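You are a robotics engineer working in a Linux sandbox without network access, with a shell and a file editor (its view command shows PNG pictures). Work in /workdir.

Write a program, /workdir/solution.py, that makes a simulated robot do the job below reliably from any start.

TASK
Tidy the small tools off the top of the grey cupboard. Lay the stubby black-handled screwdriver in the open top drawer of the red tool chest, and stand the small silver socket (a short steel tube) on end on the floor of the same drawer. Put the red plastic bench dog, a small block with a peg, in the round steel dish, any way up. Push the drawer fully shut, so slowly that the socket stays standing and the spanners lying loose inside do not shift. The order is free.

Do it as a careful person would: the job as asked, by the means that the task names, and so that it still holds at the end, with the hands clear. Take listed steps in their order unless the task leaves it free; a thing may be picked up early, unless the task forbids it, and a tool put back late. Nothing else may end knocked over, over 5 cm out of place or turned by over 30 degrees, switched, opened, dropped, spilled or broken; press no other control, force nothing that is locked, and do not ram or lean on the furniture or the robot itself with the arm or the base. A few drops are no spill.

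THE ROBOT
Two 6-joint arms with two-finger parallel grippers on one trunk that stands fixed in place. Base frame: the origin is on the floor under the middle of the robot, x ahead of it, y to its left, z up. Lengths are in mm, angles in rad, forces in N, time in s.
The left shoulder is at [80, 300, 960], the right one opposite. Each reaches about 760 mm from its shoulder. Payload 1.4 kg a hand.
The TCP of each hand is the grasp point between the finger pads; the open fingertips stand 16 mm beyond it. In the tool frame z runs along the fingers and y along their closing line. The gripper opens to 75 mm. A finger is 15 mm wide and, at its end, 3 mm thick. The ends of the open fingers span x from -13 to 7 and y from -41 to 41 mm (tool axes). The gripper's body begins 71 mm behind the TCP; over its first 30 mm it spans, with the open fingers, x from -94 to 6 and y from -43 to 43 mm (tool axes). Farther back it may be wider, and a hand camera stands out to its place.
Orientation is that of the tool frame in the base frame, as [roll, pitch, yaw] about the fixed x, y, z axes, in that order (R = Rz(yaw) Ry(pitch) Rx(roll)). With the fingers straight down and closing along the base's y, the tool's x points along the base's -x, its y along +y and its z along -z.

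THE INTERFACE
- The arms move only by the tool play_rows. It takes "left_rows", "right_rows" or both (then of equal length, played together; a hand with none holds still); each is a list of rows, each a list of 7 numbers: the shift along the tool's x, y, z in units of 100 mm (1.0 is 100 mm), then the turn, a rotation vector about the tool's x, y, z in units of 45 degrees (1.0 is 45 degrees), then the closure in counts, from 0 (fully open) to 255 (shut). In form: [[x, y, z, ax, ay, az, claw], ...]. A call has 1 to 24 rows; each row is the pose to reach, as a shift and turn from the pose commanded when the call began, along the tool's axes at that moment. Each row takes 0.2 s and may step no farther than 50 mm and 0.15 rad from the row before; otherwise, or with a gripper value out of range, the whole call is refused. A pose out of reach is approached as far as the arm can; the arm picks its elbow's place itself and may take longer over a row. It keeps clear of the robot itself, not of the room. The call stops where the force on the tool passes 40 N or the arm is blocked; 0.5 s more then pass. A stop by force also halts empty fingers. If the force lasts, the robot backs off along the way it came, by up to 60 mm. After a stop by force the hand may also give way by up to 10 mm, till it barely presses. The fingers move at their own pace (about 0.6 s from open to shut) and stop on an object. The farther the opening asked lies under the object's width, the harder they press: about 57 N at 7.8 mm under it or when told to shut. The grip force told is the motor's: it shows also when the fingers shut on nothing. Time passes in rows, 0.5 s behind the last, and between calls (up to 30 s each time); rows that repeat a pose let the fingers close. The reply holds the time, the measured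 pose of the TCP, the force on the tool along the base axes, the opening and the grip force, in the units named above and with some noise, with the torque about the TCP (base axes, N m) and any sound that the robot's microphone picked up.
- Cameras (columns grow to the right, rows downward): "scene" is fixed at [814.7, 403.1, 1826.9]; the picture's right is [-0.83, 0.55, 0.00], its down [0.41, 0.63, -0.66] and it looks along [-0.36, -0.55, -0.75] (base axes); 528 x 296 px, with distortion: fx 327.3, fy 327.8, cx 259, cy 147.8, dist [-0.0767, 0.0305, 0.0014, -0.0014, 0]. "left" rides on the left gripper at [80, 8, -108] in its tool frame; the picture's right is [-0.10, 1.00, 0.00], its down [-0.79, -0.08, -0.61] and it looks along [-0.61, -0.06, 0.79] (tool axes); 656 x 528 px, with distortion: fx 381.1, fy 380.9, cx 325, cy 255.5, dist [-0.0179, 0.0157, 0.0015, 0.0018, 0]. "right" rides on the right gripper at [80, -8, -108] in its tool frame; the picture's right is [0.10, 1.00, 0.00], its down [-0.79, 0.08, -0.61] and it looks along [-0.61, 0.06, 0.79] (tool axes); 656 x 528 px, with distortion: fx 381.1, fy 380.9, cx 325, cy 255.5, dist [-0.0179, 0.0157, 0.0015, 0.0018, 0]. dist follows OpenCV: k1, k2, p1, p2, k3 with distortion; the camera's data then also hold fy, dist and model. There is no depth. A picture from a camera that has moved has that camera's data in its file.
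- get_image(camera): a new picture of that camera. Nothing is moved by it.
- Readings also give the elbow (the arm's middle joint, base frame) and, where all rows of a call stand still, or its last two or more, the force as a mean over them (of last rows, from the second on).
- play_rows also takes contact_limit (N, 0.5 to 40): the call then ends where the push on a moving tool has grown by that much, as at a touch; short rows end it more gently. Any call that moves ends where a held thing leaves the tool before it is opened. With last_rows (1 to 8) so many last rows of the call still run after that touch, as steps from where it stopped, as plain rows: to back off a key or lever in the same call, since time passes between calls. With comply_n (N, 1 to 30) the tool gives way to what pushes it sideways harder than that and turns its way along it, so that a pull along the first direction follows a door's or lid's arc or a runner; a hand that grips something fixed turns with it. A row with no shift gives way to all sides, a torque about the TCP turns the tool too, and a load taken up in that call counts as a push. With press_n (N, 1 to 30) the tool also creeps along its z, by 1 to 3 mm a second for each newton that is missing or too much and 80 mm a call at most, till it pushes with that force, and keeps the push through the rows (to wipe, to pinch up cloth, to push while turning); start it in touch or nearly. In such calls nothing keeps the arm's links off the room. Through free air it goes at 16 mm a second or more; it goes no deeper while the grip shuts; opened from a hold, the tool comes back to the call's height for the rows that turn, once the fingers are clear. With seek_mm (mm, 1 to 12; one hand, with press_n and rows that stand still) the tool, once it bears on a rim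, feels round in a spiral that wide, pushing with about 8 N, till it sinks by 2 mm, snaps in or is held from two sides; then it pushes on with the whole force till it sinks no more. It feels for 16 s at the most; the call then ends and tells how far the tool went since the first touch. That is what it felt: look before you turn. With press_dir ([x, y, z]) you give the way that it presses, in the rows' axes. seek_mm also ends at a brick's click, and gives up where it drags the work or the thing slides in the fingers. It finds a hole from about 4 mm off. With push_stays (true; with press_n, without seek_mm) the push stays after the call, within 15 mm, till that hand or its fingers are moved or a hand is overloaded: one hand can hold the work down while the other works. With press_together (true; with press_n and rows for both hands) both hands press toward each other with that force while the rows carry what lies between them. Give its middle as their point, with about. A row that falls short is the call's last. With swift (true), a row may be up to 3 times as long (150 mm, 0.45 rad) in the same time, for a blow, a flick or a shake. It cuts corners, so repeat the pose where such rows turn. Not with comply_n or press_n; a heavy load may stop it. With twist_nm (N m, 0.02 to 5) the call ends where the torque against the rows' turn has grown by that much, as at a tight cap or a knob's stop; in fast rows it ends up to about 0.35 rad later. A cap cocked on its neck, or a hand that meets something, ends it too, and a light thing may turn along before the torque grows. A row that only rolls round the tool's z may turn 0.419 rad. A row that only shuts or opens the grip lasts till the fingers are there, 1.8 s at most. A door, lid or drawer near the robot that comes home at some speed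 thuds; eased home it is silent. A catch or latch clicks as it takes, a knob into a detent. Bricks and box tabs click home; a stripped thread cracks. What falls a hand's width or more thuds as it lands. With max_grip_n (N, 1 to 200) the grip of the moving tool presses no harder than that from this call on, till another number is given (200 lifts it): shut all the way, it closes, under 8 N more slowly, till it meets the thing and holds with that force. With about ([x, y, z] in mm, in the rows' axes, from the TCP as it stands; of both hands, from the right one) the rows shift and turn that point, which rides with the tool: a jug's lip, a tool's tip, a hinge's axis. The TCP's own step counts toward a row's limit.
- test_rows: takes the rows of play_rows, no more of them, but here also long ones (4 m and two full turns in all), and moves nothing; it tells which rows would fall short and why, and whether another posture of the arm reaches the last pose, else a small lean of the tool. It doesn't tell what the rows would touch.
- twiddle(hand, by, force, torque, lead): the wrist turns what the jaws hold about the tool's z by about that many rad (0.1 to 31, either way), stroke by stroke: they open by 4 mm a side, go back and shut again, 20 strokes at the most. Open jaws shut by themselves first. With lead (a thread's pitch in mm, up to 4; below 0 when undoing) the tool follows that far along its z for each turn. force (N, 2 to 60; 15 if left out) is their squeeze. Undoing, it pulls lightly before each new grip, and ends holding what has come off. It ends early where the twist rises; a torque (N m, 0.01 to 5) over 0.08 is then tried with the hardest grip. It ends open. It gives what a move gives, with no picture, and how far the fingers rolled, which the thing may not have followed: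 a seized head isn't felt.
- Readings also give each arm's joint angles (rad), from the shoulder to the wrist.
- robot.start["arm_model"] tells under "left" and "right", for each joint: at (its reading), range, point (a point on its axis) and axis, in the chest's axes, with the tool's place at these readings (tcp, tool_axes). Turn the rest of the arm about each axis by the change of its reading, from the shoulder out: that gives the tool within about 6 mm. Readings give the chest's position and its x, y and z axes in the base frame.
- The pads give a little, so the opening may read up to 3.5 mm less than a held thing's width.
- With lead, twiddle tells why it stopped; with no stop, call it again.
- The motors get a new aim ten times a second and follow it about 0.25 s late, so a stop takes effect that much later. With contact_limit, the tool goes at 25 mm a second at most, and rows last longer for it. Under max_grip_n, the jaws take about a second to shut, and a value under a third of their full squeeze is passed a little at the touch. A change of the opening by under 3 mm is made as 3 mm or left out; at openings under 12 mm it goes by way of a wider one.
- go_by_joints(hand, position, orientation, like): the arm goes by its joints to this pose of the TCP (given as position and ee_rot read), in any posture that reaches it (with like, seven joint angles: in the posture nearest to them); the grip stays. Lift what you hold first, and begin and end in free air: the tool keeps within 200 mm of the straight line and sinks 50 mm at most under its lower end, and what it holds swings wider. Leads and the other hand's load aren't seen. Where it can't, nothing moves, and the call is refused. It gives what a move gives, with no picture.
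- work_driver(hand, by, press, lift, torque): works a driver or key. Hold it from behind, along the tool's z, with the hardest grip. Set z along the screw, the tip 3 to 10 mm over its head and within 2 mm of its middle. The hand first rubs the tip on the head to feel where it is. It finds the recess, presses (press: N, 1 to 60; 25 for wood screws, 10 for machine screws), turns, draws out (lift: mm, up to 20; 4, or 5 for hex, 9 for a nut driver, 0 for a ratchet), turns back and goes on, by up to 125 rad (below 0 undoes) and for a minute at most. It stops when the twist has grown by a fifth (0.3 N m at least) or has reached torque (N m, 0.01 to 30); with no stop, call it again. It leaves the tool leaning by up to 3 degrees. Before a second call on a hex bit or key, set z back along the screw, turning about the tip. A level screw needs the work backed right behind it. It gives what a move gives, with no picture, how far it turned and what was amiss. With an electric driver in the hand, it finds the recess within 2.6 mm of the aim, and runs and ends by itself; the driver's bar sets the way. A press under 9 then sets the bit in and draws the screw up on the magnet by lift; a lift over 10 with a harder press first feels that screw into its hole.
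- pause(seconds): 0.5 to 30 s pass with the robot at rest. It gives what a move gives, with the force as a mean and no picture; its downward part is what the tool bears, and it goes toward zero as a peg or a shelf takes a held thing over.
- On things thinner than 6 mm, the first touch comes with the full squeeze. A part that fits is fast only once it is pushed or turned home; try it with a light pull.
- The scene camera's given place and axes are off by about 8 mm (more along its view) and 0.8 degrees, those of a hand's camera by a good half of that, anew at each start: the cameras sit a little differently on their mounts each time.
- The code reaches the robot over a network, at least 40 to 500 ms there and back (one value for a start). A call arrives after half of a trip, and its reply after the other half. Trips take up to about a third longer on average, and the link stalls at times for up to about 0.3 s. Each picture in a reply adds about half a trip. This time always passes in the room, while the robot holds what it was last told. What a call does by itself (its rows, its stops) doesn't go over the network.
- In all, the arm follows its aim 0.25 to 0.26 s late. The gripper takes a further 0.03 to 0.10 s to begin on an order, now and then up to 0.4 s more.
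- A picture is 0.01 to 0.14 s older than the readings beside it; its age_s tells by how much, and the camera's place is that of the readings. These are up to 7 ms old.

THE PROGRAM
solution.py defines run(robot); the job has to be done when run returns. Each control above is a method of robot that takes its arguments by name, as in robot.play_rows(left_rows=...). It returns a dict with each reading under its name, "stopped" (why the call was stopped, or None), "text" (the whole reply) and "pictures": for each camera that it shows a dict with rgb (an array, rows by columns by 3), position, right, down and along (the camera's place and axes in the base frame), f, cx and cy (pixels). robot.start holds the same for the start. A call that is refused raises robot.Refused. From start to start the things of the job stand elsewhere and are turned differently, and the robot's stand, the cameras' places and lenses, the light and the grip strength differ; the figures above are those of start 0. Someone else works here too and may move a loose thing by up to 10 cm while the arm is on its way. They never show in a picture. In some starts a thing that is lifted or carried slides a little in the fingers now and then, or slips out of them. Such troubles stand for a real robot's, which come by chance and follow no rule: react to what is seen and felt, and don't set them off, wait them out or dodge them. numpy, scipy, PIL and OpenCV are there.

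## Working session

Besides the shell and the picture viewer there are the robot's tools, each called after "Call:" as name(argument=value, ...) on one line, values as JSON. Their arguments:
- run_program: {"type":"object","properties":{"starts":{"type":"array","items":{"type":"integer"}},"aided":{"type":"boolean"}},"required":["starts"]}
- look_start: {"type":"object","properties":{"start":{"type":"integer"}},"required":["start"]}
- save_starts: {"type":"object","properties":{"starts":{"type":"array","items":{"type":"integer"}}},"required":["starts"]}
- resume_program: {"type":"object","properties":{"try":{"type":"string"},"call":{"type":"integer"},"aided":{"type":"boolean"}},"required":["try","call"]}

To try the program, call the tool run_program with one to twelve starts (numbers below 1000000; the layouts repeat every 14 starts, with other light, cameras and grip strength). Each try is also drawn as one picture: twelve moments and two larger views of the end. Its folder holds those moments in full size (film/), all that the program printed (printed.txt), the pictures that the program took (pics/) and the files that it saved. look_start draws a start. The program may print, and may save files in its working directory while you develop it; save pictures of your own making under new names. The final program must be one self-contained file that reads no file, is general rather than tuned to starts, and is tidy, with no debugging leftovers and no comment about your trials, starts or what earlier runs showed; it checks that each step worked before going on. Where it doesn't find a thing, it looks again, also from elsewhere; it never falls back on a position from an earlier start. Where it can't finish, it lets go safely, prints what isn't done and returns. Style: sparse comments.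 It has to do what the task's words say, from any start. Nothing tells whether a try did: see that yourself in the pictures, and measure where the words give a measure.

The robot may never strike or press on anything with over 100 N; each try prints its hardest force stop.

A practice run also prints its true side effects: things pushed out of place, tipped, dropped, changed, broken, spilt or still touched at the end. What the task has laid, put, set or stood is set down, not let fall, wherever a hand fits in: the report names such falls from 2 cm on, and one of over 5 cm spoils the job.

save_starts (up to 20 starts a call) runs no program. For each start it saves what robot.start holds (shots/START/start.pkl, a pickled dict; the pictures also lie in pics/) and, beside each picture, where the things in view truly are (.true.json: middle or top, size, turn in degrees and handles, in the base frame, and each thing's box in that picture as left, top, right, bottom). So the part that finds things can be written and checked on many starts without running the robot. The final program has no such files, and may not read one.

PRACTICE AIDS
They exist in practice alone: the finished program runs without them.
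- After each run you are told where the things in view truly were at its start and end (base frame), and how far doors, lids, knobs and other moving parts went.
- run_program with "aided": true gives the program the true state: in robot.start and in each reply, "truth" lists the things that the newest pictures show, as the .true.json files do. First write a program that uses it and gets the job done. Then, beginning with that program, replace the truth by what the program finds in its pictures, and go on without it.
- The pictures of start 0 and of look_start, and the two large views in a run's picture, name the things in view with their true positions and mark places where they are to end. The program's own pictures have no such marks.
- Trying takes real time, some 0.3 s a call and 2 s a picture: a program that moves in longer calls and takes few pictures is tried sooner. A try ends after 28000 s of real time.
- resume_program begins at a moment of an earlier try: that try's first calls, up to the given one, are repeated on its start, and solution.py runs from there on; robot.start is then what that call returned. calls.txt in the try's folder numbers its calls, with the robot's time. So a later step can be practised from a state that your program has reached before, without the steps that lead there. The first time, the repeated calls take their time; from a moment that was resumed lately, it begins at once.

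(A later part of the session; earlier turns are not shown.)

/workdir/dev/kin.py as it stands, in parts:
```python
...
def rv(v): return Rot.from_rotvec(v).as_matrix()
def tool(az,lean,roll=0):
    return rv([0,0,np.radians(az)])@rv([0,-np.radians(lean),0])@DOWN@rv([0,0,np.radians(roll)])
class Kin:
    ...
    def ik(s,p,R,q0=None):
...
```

```bash
cd /workdir/dev; cat > base.py <<'E'
import time
LOG=[]
def rec(tag,r,**kw):
    d=dict(r); d['tag']=tag; d.update(kw); LOG.append(d); return r
def dump():
    pickle.dump(LOG,open('log.pkl','wb'))
class Arm:
    def __init__(s,robot,side):
        s.robot=robot; s.side=side; s.kin=Kin(robot.start,side); s.r=robot.start; s.claw=0
        s.cp,s.cR=s.pose()
    def pose(s):
        return np.array(s.r[s.side+'_position']),Rot.from_euler('xyz',s.r[s.side+'_ee_rot']).as_matrix()
    def joints(s,p,R):
        s.r=s.robot.go_by_joints(hand=s.side,position=list(map(float,p)),orientation=list(map(float,Rot.from_matrix(R).as_euler('xyz'))))
        s.cp,s.cR=np.array(p,float),R
        rec('joints',s.r,cp=s.cp,cR=s.cR); s.show('joints')
    def move(s,p,R=None,step=25,claw=None,hold=0,**kw):
        R=s.cR if R is None else R
        if claw is not None: s.claw=claw
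        p=np.array(p,float)
        n=max(1,int(np.ceil(max(np.linalg.norm(p-s.cp)/step,np.linalg.norm(Rot.from_matrix(s.cR.T@R).as_rotvec())/.12))))
        while n>0:
            m=min(n,24-hold)
            d=s.cR.T@(p-s.cp); w=Rot.from_matrix(s.cR.T@R).as_rotvec()
            rows=[[*map(float,d*i/n/100),*map(float,w*i/n/(np.pi/4)),s.claw] for i in range(1,m+1)]
            rows+=[rows[-1]]*hold
            s.r=s.robot.play_rows(**{s.side+'_rows':rows},**kw)
            s.cp=s.cp+s.cR@d*m/n; s.cR=s.cR@rv(w*m/n); n-=m
            rec('move',s.r,cp=s.cp,cR=s.cR); s.show('move')
            if s.r['stopped']: print(s.r['text']); return False
        return True
    def show(s,tag):
        p,R=s.pose()
        print(tag,'t',s.r['time'],'cmd',s.cp.round(1),'err',(p-s.cp).round(1),np.degrees(Rot.from_matrix(R@s.cR.T).as_rotvec()).round(2),'F',s.r[s.side+'_force'],'open',s.r[s.side+'_opening'],list(s.r.get('pictures',{})))
    def look(s,cam=None):
        r=s.robot.get_image(camera=cam or s.side); rec('look',r,cp=s.cp,cR=s.cR,prev={k:v for k,v in s.r.items() if k not in('pictures','truth')}); return r
E
cat > e1.py <<'E'
def run(robot):
    rec('start',robot.start)
    a=Arm(robot,'right')
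    p,R=a.pose()
    a.move([p[0]-20,p[1],1040])
    print(a.r['text']); print(a.r.keys())
    a.joints([380,-280,1080],tool(0,15))
    print(a.r['text'])
    r=a.look(); print(r['text']); print(r.keys())
    for p,az,lean in [([420,-200,1200],15,25),([400,-130,1150],28,20),([480,-280,1100],0,25),([500,-180,1100],15,30),([330,-480,1100],-35,10),([280,-520,1080],-45,0),([330,-480,1100],0,0),([330,-480,1180],-20,10)]:
        print(a.kin.ik(np.array(p),tool(az,lean)))
        a.move(p,tool(az,lean),step=35); a.look()
    a.look('scene')
    dump()
E
cat > mk.sh <<'E'
#!/bin/bash
cd /workdir/dev; cat kin.py base.py $1 > /workdir/solution.py
E
chmod +x mk.sh; ./mk.sh e1.py
```

```text
(no output)
```

Call:
run_program(starts=[6], aided=true)

```text
start 6: the program ran to its end; ended at 18 s after 20 calls; force stops 0; side effects: none; picture: runs/002_start6/film.png
truly, at the start (base frame, mm): thirteen millimetre socket middle [582.0, -147.0, 914.0], turned 15.0 degrees; top tool chest drawer inside top [459.0, -700.0, 852.0], turned -90.0 degrees; stubby screwdriver middle [646.0, -163.0, 916.0], turned 83.0 degrees; bench dog middle [756.0, -67.0, 920.0], turned -156.0 degrees; steel parts dish middle [659.0, 75.0, 921.0], turned 93.0 degrees; top tool chest drawer middle [369.0, -700.0, 872.0], slid to 250.0 (shut 0.0, open 375.0); ten millimetre spanner middle [329.0, -499.0, 855.0], turned -5.0 degrees; measuring jug middle [688.0, 290.0, 972.0], turned -120.0 degrees; twelve millimetre spanner middle [409.0, -650.0, 856.0], turned -179.0 degrees; left cupboard door middle [507.0, 245.0, 470.0], turned to 0.0 degrees (shut 0.0, open 105.0); fourteen millimetre spanner middle [409.0, -735.0, 856.0], turned -180.0 degrees; motor oil bottle middle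 [828.0, 350.0, 1011.0], turned -90.0 degrees
truly, at the end (base frame, mm): thirteen millimetre socket middle [582.0, -147.0, 914.0], turned 15.0 degrees; top tool chest drawer inside top [459.0, -700.0, 852.0], turned -90.0 degrees; stubby screwdriver middle [646.0, -163.0, 916.0], turned 83.0 degrees; bench dog middle [756.0, -67.0, 920.0], turned -156.0 degrees; steel parts dish middle [659.0, 75.0, 921.0], turned 93.0 degrees; top tool chest drawer middle [369.0, -700.0, 872.0], slid to 250.0 (shut 0.0, open 375.0); ten millimetre spanner middle [329.0, -499.0, 855.0], turned -5.0 degrees; twelve millimetre spanner middle [409.0, -650.0, 856.0], turned -179.0 degrees; measuring jug middle [688.0, 290.0, 972.0], turned -120.0 degrees; fourteen millimetre spanner middle [409.0, -735.0, 856.0], turned -180.0 degrees; seventeen millimetre spanner middle [409.0, -820.0, 857.0], turned 178.0 degrees; left cupboard door middle [507.0, 245.0, 470.0], turned to 0.0 degrees (shut 0.0, open 105.0); nineteen millimetre spanner middle [409.0, -905.0, 857.0], turned -177.0 degrees; motor oil bottle middle [828.0, 350.0, 1011.0], turned -90.0 degrees
truly, parts that move: top tool chest drawer slides from 0 (shut) to 375 (open) mm: 250 at the start, 250 to 250 on the way, 250 at the end; left cupboard door turns from 0 (shut) to 105 (open) degrees: 0 at the start, 0 to 0 on the way, 0 at the end
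.005, 0.468, 0.0, 1.628, 1.047, 1.58, -0.003]
left_elbow: [198.9, 299.1, 1195.9]
right_position: [377.6, -281.0, 1079.6]
right_ee_rot: [3.136, 0.258, -3.141]
right_force: [-5.8, -2.2, -6.0]
right_torque: [0.01, 0.0, 0.07]
right_opening: 75.0
right_grasp_force: 0.0
right_joint angles: [0.058, 0.19, 0.0, 1.197, 1.497, 1.581, 0.056]
right_elbow: [130.0, -295.9, 1219.1]
chest position: [-0.0, 0.1, 959.9]
chest axes: [[1.0, 0.0, 0.0], [0.0, 1.0, 0.0], [0.0, 0.0, 1.0]]
taken
dict_keys(['stopped', 'text', 'taken', 'truth', 'pictures'])
(array([0.27156579, 0.72720475, 0.26      , 1.53589   , 1.57504267,
       0.00867596]), np.float64(130.24463983267543))
move t 4.3 cmd [ 420. -200. 1200.] err [ -36.   -69.7 -105.3] [ -0.85   8.19 -13.03] F [-5.5, -1.7, -5.8] open 75.0 []
(array([ 0.4624206 ,  0.71768513,  0.26      ,  1.53589   ,  1.56191826,
       -0.02439846]), np.float64(107.72663355331301))
move t 5.8 cmd [ 400. -130. 1150.] err [ -26.1  -69.1 -102.4] [ -1.04   7.54 -13.29] F [2.6, 0.8, 3.9] open 75.0 []
(array([0.05109656, 0.54329267, 0.62784462, 1.53436947, 1.59249276,
       0.04636271]), np.float64(0.01581988061933969))
move t 8.0 cmd [ 480. -280. 1100.] err [ -68.   -80.2 -105.2] [ -0.8    7.44 -12.78] F [-0.5, 0.6, 1.6] open 75.0 []
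(array([0.26656781, 0.64002314, 0.49148913, 1.48605485, 1.57329432,
       0.00417553]), np.float64(0.07645155271569583))
move t 9.4 cmd [ 500. -180. 1100.] err [ -50.5  -89.2 -117.3] [ -1.29   8.73 -13.4 ] F [-6.4, -0.8, -3.1] open 75.0 []
(array([-0.58914094,  0.38832291,  0.79981502,  1.53589   ,  1.57466776,
        0.02144433]), np.float64(76.52405624261695))
move t 12.4 cmd [ 330. -480. 1100.] err [-108.4  -40.3  -85. ] [ -1.11   7.79 -13.06] F [-2.7, 2.8, -3.7] open 75.0 []
(array([-7.85517160e-01,  6.11254189e-01,  3.26123906e-01,  1.53589000e+00,
        1.57089112e+00, -6.93688766e-05]), np.float64(214.74104657416555))
move t 13.9 cmd [ 280. -520. 1080.] err [-118.8  -29.1  -76.4] [ -0.83   7.88 -12.92] F [1.5, 0.4, -0.9] open 75.0 []
(array([-0.51884278,  0.69552791,  0.26      ,  1.53589   ,  1.57377201,
       -0.52355651]), np.float64(199.1978265579513))
move t 16.2 cmd [ 330. -480. 1100.] err [-123.8  -48.   -88.2] [ -1.99   8.13 -23.19] F [-1.6, 0.6, -0.9] open 75.0 []
(array([-0.57730809,  0.74827691,  0.26      ,  1.53589   ,  1.53242013,
       -0.22500145]), np.float64(185.79526527631836))
move t 17.3 cmd [ 330. -480. 1180.] err [-123.8  -48.  -168.1] [ 3.22 17.44 -3.63] F [1.1, -0.7, -1.5] open 75.0 []
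```

```bash
cd /workdir; ls -R runs/002_start6 | head -70; head -c 3500 runs/002_start6/printed.txt; cat runs/002_start6/calls.txt
```

```text
runs/002_start6:
calls.txt
film
film.png
log.pkl
pics
printed.txt
solution.py

runs/002_start6/film:
00_0s.png
01_0s.png
02_6s.png
03_6s.png
04_12s.png
05_12s.png
06_17s.png
07_17s.png
08_18s.png
09_18s.png
10_18s.png
11_18s.png

runs/002_start6/pics:
000_left.json
000_left.png
000_right.json
000_right.png
000_scene.json
000_scene.png
003_right.json
003_right.png
005_right.json
005_right.png
008_right.json
008_right.png
010_right.json
010_right.png
012_right.json
012_right.png
015_right.json
015_right.png
017_right.json
017_right.png
019_right.json
019_right.png
021_right.json
021_right.png
023_scene.json
023_scene.png
move t 2.0 cmd [ 285.5 -297.9 1040. ] err [-0.6 -0.2 -9.3] [-0.01  0.57  0.11] F [-0.5, -0.7, -3.2] open 75.0 []
time: 2.0
left_position: [396.4, 299.8, 884.6]
left_ee_rot: [3.133, -0.002, 3.133]
left_force: [-0.6, 0.1, -0.3]
left_torque: [0.05, -0.01, 0.03]
left_opening: 75.0
left_grasp_force: 0.1
left_joint angles: [0.005, 0.468, 0.0, 1.628, 1.047, 1.58, -0.003]
left_elbow: [198.9, 299.1, 1195.9]
right_position: [284.9, -298.1, 1030.7]
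right_ee_rot: [3.135, -0.01, -3.131]
right_force: [-0.5, -0.7, -3.2]
right_torque: [0.0, -0.01, 0.02]
right_opening: 75.0
right_grasp_force: 0.1
right_joint angles: [0.005, 0.014, 0.0, 1.611, 1.527, 1.564, -0.005]
right_elbow: [84.2, -299.9, 1223.9]
right hand out of reach, approached as far as the arm can: row 7 (row 7: joint 4 at its end (1 is at the shoulder); short by 5.0 mm and 0.0 rad)
right joints allow a turn about the tool's z of: [1.396, -1.396]
chest position: [-0.0, 0.1, 959.9]
chest axes: [[1.0, 0.0, 0.0], [0.0, 1.0, 0.0], [0.0, 0.0, 1.0]]
dict_keys(['stopped', 'text', 'time', 'left_position', 'left_ee_rot', 'left_force', 'left_torque', 'left_opening', 'left_grasp_force', 'left_joint angles', 'left_elbow', 'right_position', 'right_ee_rot', 'right_force', 'right_torque', 'right_opening', 'right_grasp_force', 'right_joint angles', 'right_elbow', 'right hand out of reach, approached as far as the arm can', "right joints allow a turn about the tool's z of", 'chest position', 'chest axes', 'truth', 'pictures'])
joints t 3.2 cmd [ 380. -280. 1080.] err [-2.4 -1.  -0.4] [0.31 0.22 0.12] F [-5.8, -2.2, -6.0] open 75.0 []
time: 3.2
left_position: [396.4, 300.0, 884.6]
left_ee_rot: [3.133, -0.002, 3.133]
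left_force: [0.0, -0.3, 0.0]
left_torque: [-0.02, -0.02, 0.0]
left_opening: 75.0
left_grasp_force: 0.0
left_joint angles: [0.005, 0.468, 0.0, 1.628, 1.047, 1.58, -0.003]
left_elbow: [198.9, 299.1, 1195.9]
right_position: [377.6, -281.0, 1079.6]
right_ee_rot: [3.136, 0.258, -3.141]
right_force: [-5.8, -2.2, -6.0]
right_torque: [0.01, 0.0, 0.07]
right_opening: 75.0
right_grasp_force: 0.0
right_joint angles: [0.058, 0.19, 0.0, 1.197, 1.497, 1.581, 0.056]
right_elbow: [130.0, -295.9, 1219.1]
chest position: [-0.0, 0.1, 959.9]
chest axes: [[1.0, 0.0, 0.0], [0.0, 1.0, 0.0], [0.0, 0.0, 1.0]]
taken
dict_keys(['stopped', 'text', 'taken', 'truth', 'pictures'])
(array([0.27156579, 0.72720475, 0.26      , 1.53589   , 1.57504267,
       0.00867596]), np.float64(130.24463983267543))
move t 4.3 cmd [ 420. -200. 1200.] err [ -36.   -69.7 -105.3] [ -0.85   8.19 -13.03] F [-5.5, -1.7, -5.8] open 75.0 []
(array([ 0.4624206 ,  0.71768513,  0.26      ,  1.53589   ,  1.56191826,
       -0.02439846]), np.float64(107.72663355331301))
move t 5.8 cmd [ 400. -130. 1150.] err [ -26.1  -69.1 -102.4] [ -1.04   7.54 -13.29] F [2.6, 0.8, 3.9] open 75.0 []
(array([0.05109656, 0.54329267, 0.62784462, 1.53436947, 1.59249276,
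       0.04636271]), np.float64(0.01581988061933969))
move t 8.0 cmd [ 480. -280. 1100.] err [ -68.   -80.2 -105.2] [ -0.8    7.44 -12.78] F [-0.5, 0.6, 1.6] open 75.0 []
(array([0.26656781, 0.64002314, 0.49148913, 1.48605485, 1.57329432,
       0.00417553]), np.float64(0.07645155271569583))
move t 9.4 cmd [ 500. -180. 1100.] err [ -50.5  -89.2 -117.3] [ -1.29   8.73 -13.4 ] F [-6.4, -0.8, -3.1] open 75.0 []
(array([-0.58914094,  0.38832291,  0.79981502,  1.53589   ,  1.57466776,
        0.02144433]), np.float64(76.52405624261695))
move t 12.4 cmd [ 330. -480. 1100.] err [-108.4  -40.3  -85. ] [ -1.11   7.79 -13.01 2.0 s play_rows
2 3.2 s go_by_joints
3 3.3 s get_image
4 4.3 s play_rows
5 4.4 s get_image
6 5.8 s play_rows
7 6.0 s get_image
8 8.0 s play_rows
9 8.1 s get_image
10 9.4 s play_rows
11 9.6 s get_image
12 12.4 s play_rows
13 12.5 s get_image
14 13.9 s play_rows
15 14.1 s get_image
16 16.2 s play_rows
17 16.4 s get_image
18 17.3 s play_rows
19 17.5 s get_image
20 17.7 s get_image
```

View /workdir/runs/002_start6/film.png

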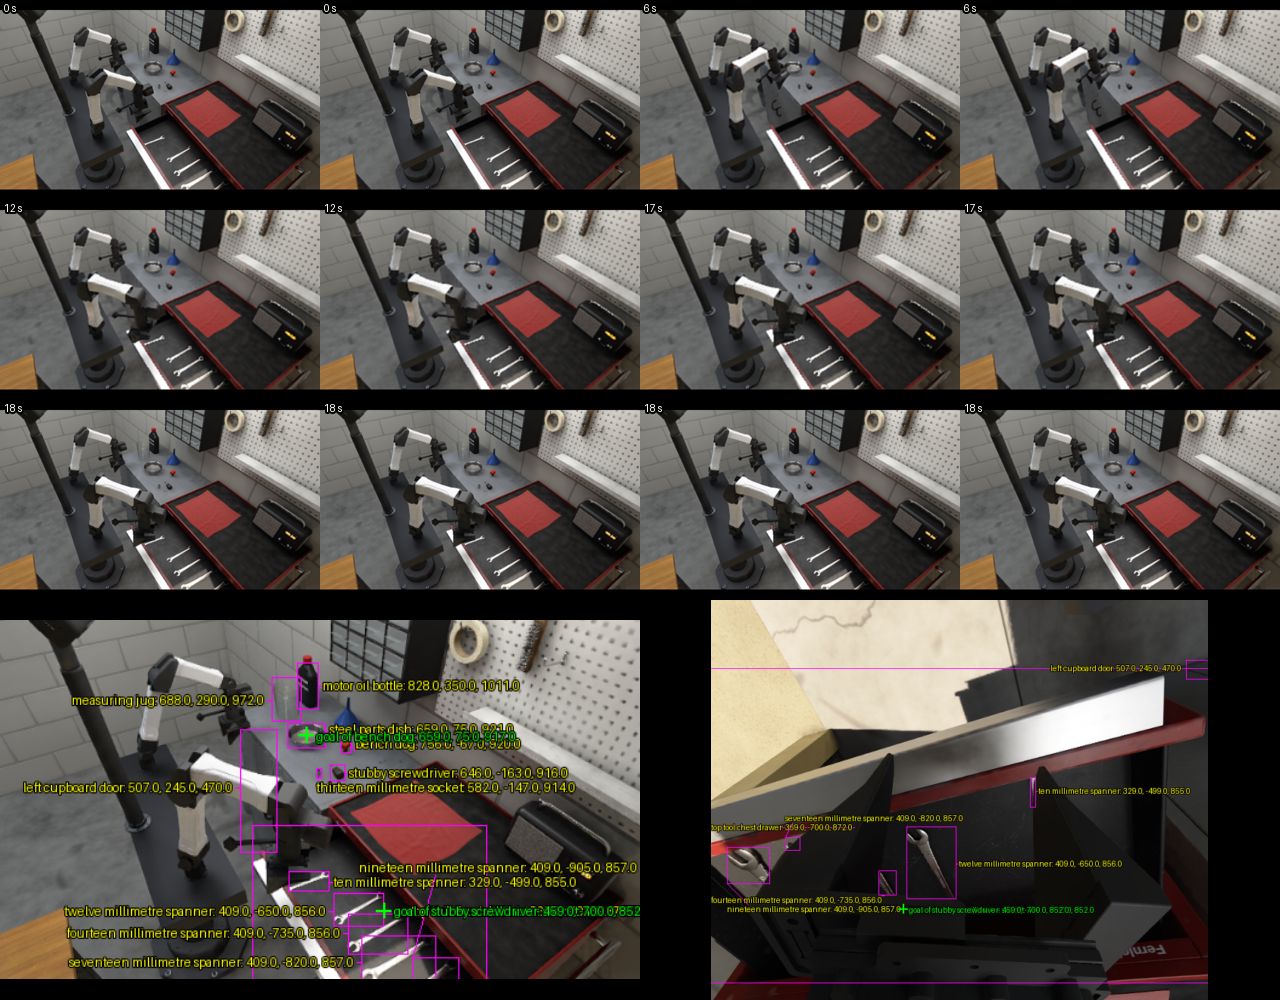

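```bash
cd /workdir; cat > dev/mont.py <<'E'
import sys,cv2,numpy as np,os
def mont(ims,cols,out,scale=1,labels=None):
    ims=[cv2.resize(i,None,fx=scale,fy=scale,interpolation=cv2.INTER_AREA if scale<1 else cv2.INTER_CUBIC) if scale!=1 else i.copy() for i in ims]
    h=max(i.shape[0] for i in ims); w=max(i.shape[1] for i in ims)
    rows=-(-len(ims)//cols); M=np.zeros((rows*h,cols*w,3),'uint8')
    for k,i in enumerate(ims):
        if i.ndim==2: i=np.dstack([i]*3)
        i=np.ascontiguousarray(i)
        if labels: cv2.putText(i,str(labels[k]),(3,14),0,.5,(0,255,255),1)
        M[k//cols*h:k//cols*h+i.shape[0],k%cols*w:k%cols*w+i.shape[1]]=i
    cv2.imwrite(out,M)
if __name__=='__main__':
    fs=sys.argv[3:]
    mont([cv2.imread(f) for f in fs],int(sys.argv[1]),'/tmp/m.png',float(sys.argv[2]),[f.split('/')[-3][:12]+' '+os.path.basename(f)[:-4] for f in fs])
E
python3 dev/mont.py 2 1 runs/002_start6/pics/0{03,08,10,12}_right.png; grep -n "allow" runs/002_start6/printed.txt; python3 -c "
import pickle
L=pickle.load(open('runs/002_start6/log.pkl','rb'))
for d in L:
    if d['tag']=='move': print([ (k,v) for k,v in d.items() if 'allow' in k or 'reach' in k],d['right_joint angles'])
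print(L[3].keys(), L[3]['taken'], L[3]['truth'])
"
```

```text
20:right joints allow a turn about the tool's z of: [1.396, -1.396]
23:dict_keys(['stopped', 'text', 'time', 'left_position', 'left_ee_rot', 'left_force', 'left_torque', 'left_opening', 'left_grasp_force', 'left_joint angles', 'left_elbow', 'right_position', 'right_ee_rot', 'right_force', 'right_torque', 'right_opening', 'right_grasp_force', 'right_joint angles', 'right_elbow', 'right hand out of reach, approached as far as the arm can', "right joints allow a turn about the tool's z of", 'chest position', 'chest axes', 'truth', 'pictures'])
[('right hand out of reach, approached as far as the arm can', 'row 7 (row 7: joint 4 at its end (1 is at the shoulder); short by 5.0 mm and 0.0 rad)'), ("right joints allow a turn about the tool's z of", [1.396, -1.396])] [0.005, 0.014, 0.0, 1.611, 1.527, 1.564, -0.005]
[('right hand out of reach, approached as far as the arm can', 'row 1 (row 1: joint 4 at its end (1 is at the shoulder); short by 12.0 mm and 0.017 rad)'), ("right joints allow a turn about the tool's z of", [2.094, -2.094])] [0.091, 0.215, 0.0, 1.103, 1.531, 1.581, 0.056]
[("right joints allow a turn about the tool's z of", [2.094, -2.094])] [0.295, 0.225, 0.0, 1.286, 1.408, 1.55, 0.045]
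[("right joints allow a turn about the tool's z of", [2.094, -2.094])] [-0.154, 0.211, 0.0, 1.525, 1.1, 1.618, 0.058]
[("right joints allow a turn about the tool's z of", [2.094, -2.094])] [0.082, 0.279, 0.0, 1.494, 0.998, 1.59, 0.051]
[("right joints allow a turn about the tool's z of", [2.269, -2.094])] [-0.869, 0.096, 0.0, 1.578, 1.379, 1.67, -0.044]
[("right joints allow a turn about the tool's z of", [2.269, -2.094])] [-1.096, 0.211, 0.0, 1.517, 1.477, 1.693, -0.08]
[('right hand out of reach, approached as far as the arm can', 'row 6 (row 6: joint 4 at its end (1 is at the shoulder); short by 6.0 mm and 0.052 rad)'), ("right joints allow a turn about the tool's z of", [2.618, -1.571])] [-0.86, 0.222, 0.0, 1.484, 1.527, 1.684, -0.45]
[('right hand out of reach, approached as far as the arm can', 'row 1 (row 1: joint 4 at its end (1 is at the shoulder); short by 17.0 mm and 0.07 rad)'), ("right joints allow a turn about the tool's z of", [2.618, -1.571])] [-0.862, 0.222, 0.0, 1.484, 1.527, 1.682, -0.449]
dict_keys(['stopped', 'text', 'taken', 'truth', 'pictures', 'tag', 'cp', 'cR', 'prev'])  [{'name': 'thirteen millimetre socket', 'centre': [582.0, -147.0, 914.0], 'size': [19.0, 18.0, 28.0], 'yaw': 15.0, 'tilt': 0, 'foot_top_z': [900.0, 928.0]}, {'name': 'top tool chest drawer inside', 'top': [459.0, -700.0, 852.0], 'size': [600.0, 402.0], 'yaw': -90.0}, {'name': 'stubby screwdriver', 'centre': [646.0, -163.0, 916.0], 'size': [95.0, 36.0, 33.0], 'yaw': 83.0, 'tilt': 0, 'foot_top_z': [900.0, 933.0], 'handles': [[643.0, -189.0, 916.0]]}, {'name': 'bench dog', 'centre': [756.0, -67.0, 920.0], 'size': [44.0, 27.0, 41.0], 'yaw': -156.0, 'tilt': 0, 'foot_top_z': [900.0, 941.0]}, {'name': 'steel parts dish', 'centre': [659.0, 75.0, 921.0], 'size': [150.0, 146.0, 42.0], 'yaw':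 93.0, 'tilt': 0, 'foot_top_z': [900.0, 942.0]}, {'name': 'top tool chest drawer', 'centre': [369.0, -700.0, 872.0], 'handles': [[206.0, -700.0, 912.0]], 'moves': 'slides', 'axis': [-1.0, 0.0, 0.0], 'now': 250.0, 'shut_open': [0.0, 375.0]}, {'name': 'ten millimetre spanner', 'centre': [329.0, -499.0, 855.0], 'size': [141.0, 23.0, 7.0], 'yaw': -5.0, 'tilt': 1, 'foot_top_z': [851.0, 860.0], 'handles': [[330.0, -500.0, 855.0]]}, {'name': 'measuring jug', 'centre': [688.0, 290.0, 972.0], 'size': [173.0, 120.0, 145.0], 'yaw': -120.0, 'tilt': 0, 'foot_top_z': [900.0, 1045.0], 'handles': [[647.0, 221.0, 980.0]]}, {'name': 'shop towel', 'centre': [677.0, -551.0, 961.0], 'corners': [[545.0, -697.0, 962.0], [826.0, -680.0, 961.0], [814.0, -396.0, 961.0], [533.0, -413.0, 961.0]], 'top_z': 962.0, 'own_corners': [[814.0, -396.0, 961.0], [533.0, -413.0, 961.0], [545.0, -697.0, 962.0], [826.0, -680.0, 961.0]], 'lies_open': 1.0}, {'name': 'left cupboard door', 'centre': [507.0, 245.0, 470.0], 'handles': [[458.0, 116.0, 558.0]], 'moves': 'turns', 'axis': [0.0, 0.0, -1.0], 'pivot': [498.0, 419.0, 470.0], 'now': 0.0, 'shut_open': [0.0, 105.0]}, {'name': 'twelve millimetre spanner', 'centre': [409.0, -650.0, 856.0], 'size': [163.0, 28.0, 8.0], 'yaw': -179.0, 'tilt': 1, 'foot_top_z': [850.0, 861.0], 'handles': [[408.0, -649.0, 856.0]]}, {'name': 'motor oil bottle', 'centre': [828.0, 350.0, 1011.0], 'size': [117.0, 58.0, 223.0], 'yaw': -90.0, 'tilt': 0, 'foot_top_z': [900.0, 1123.0]}]
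```

View /tmp/m.png

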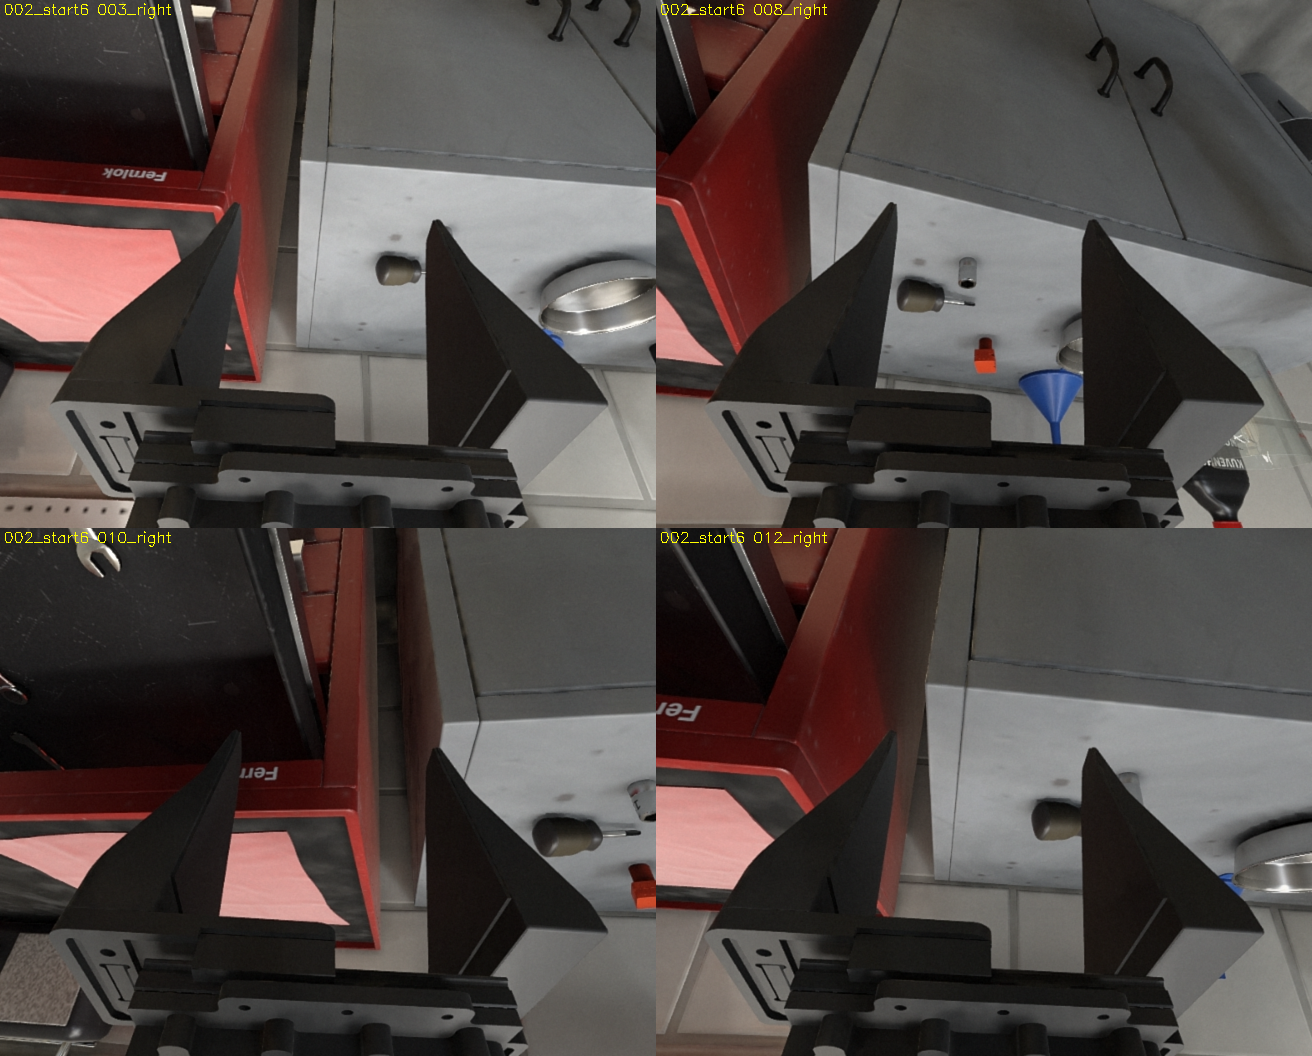

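```bash
cd /workdir; cat > /tmp/t.py <<'E'
import sys; sys.path.insert(0,'/workdir/dev')
from kin import *
st=pickle.load(open('/workdir/shots/1/start.pkl','rb'))
k=Kin(st,'right')
for lean in range(0,70,10):
    out=[]
    for r in range(200,760,40):
        zs=[]
        for z in range(860,1400,10):
            R=tool(0,lean,0); p=np.array([60+r,-300,z])
            q,e=k.ik(p,R)
            if e<.5 and q[2]>.45 and q[3]<1.48: zs.append(z)
        out.append(f'{r}:{max(zs) if zs else 0}')
    print(lean,' '.join(out))
E
python3 /tmp/t.py
```

```text
0 200:1020 240:1020 280:1010 320:1000 360:980 400:950 440:910 480:0 520:0 560:0 600:0 640:0 680:0 720:0
10 200:1050 240:1050 280:1050 320:1050 360:1030 400:1010 440:980 480:930 520:0 560:0 600:0 640:0 680:0 720:0
20 200:1090 240:1100 280:1100 320:1100 360:1090 400:1070 440:1050 480:1010 520:940 560:0 600:0 640:0 680:0 720:0
30 200:1130 240:1140 280:1150 320:1150 360:1140 400:1130 440:1110 480:1070 520:1020 560:960 600:0 640:0 680:0 720:0
40 200:1170 240:1190 280:1190 320:1200 360:1190 400:1180 440:1160 480:1130 520:1090 560:1040 600:970 640:860 680:0 720:0
50 200:1220 240:1240 280:1240 320:1250 360:1240 400:1230 440:1210 480:1180 520:1150 560:1110 600:1060 640:990 680:860 720:0
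60 200:1280 240:1290 280:1300 320:1290 360:1290 400:1270 440:1250 480:1230 520:1200 560:1170 600:1130 640:1070 680:990 720:0
```

```bash
cd /workdir/dev; cat >> base.py <<'E'
    def polar(s,az,r,z):
        return np.array([60+r*np.cos(np.radians(az)),-300+r*np.sin(np.radians(az)),z])
    def glide(s,p,R):
        q1,e=s.kin.ik(np.array(p,float),R)
        if e>1: print('UNREACHABLE',p,e); return False
        q0,e=s.kin.ik(s.cp,s.cR)
        n=int(np.clip(np.ceil(np.abs(q1-q0).max()/.07),3,22))
        for n in range(n,24):
            P=[s.kin.fk(q0+(q1-q0)*(.5-.5*np.cos(np.pi*i/n)))[:2] for i in range(n+1)]
            if max(max(np.linalg.norm(a[0]-b[0])/45,np.linalg.norm(Rot.from_matrix(a[1].T@b[1]).as_rotvec())/.14) for a,b in zip(P,P[1:]))<1: break
        rows=[[*map(float,s.cR.T@(a-s.cp)/100),*map(float,Rot.from_matrix(s.cR.T@b).as_rotvec()/(np.pi/4)),s.claw] for a,b in P[1:]]
        rows.append(rows[-1])
        s.r=s.robot.play_rows(**{s.side+'_rows':rows})
        s.cp,s.cR=P[-1]; rec('move',s.r,cp=s.cp,cR=s.cR); s.show('glide')
        if s.r['stopped'] or 'out of reach' in s.r['text']: print(s.r['text'])
        return True
def truth(name):
    for d in LOG[::-1]:
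        for t in d.get('truth',[]):
            if t['name'].endswith(name): return t
def minlean(a,p,az,roll=0):
    for lean in range(0,80,2):
        q,e=a.kin.ik(np.array(p,float),tool(az,lean,roll))
        if e<.5 and q[2]>.55 and q[3]<1.48: return lean
E
cat > e2.py <<'E'
def run(robot):
    rec('start',robot.start)
    a=Arm(robot,'right')
    p,R=a.pose()
    a.move([p[0],p[1],1005],tool(0,8))
    a.joints(a.polar(-20,300,1060),tool(-20,18))
    for az,r,z,lean,roll in [(-20,300,1060,18,0),(-45,280,1010,3,0),(-45,300,1040,10,0),(-20,280,1040,10,20),(0,340,1085,20,0),(0,370,1130,30,0),(18,370,1130,30,0),(36,370,1130,30,0),(20,420,1050,20,50),(20,420,1050,20,-50),(10,460,1020,20,0)]:
        a.glide(a.polar(az,r,z),tool(az,lean,roll)); a.look()
    for name in ('thirteen millimetre socket','screwdriver','bench dog'):
        t=truth(name)
        if t is None: print('no',name); continue
        c=np.array(t.get('handles',[t['centre']])[0])
        az=np.degrees(np.arctan2(c[1]+300,c[0]-60)); u=np.array([np.cos(np.radians(az)),np.sin(np.radians(az)),0])
        for back,up in ((90,130),(50,85),(20,60)):
            p=c-u*back+[0,0,up]
            lean=minlean(a,p,az)
            if lean is None or (lean>45 and up<80): continue
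            a.glide(p,tool(az,lean)); a.look()
        a.glide(a.polar(az,460,1060),tool(az,30))
    for d in ([2,0,0],[2,0,0],[2,0,0],[2,0,0],[-2,0,0],[-2,0,0],[-2,0,0],[-2,0,0],[0,2,0],[0,2,0],[0,2,0],[0,-2,0],[0,-2,0],[0,-2,0],[0,0,-2],[0,0,-2],[0,0,-2],[0,0,2],[0,0,2],[0,0,2],[0,0,2]):
        a.move(a.cp+d,hold=1)
    a.look('scene')
    dump()
E
./mk.sh e2.py
```

```text
(no output)
```

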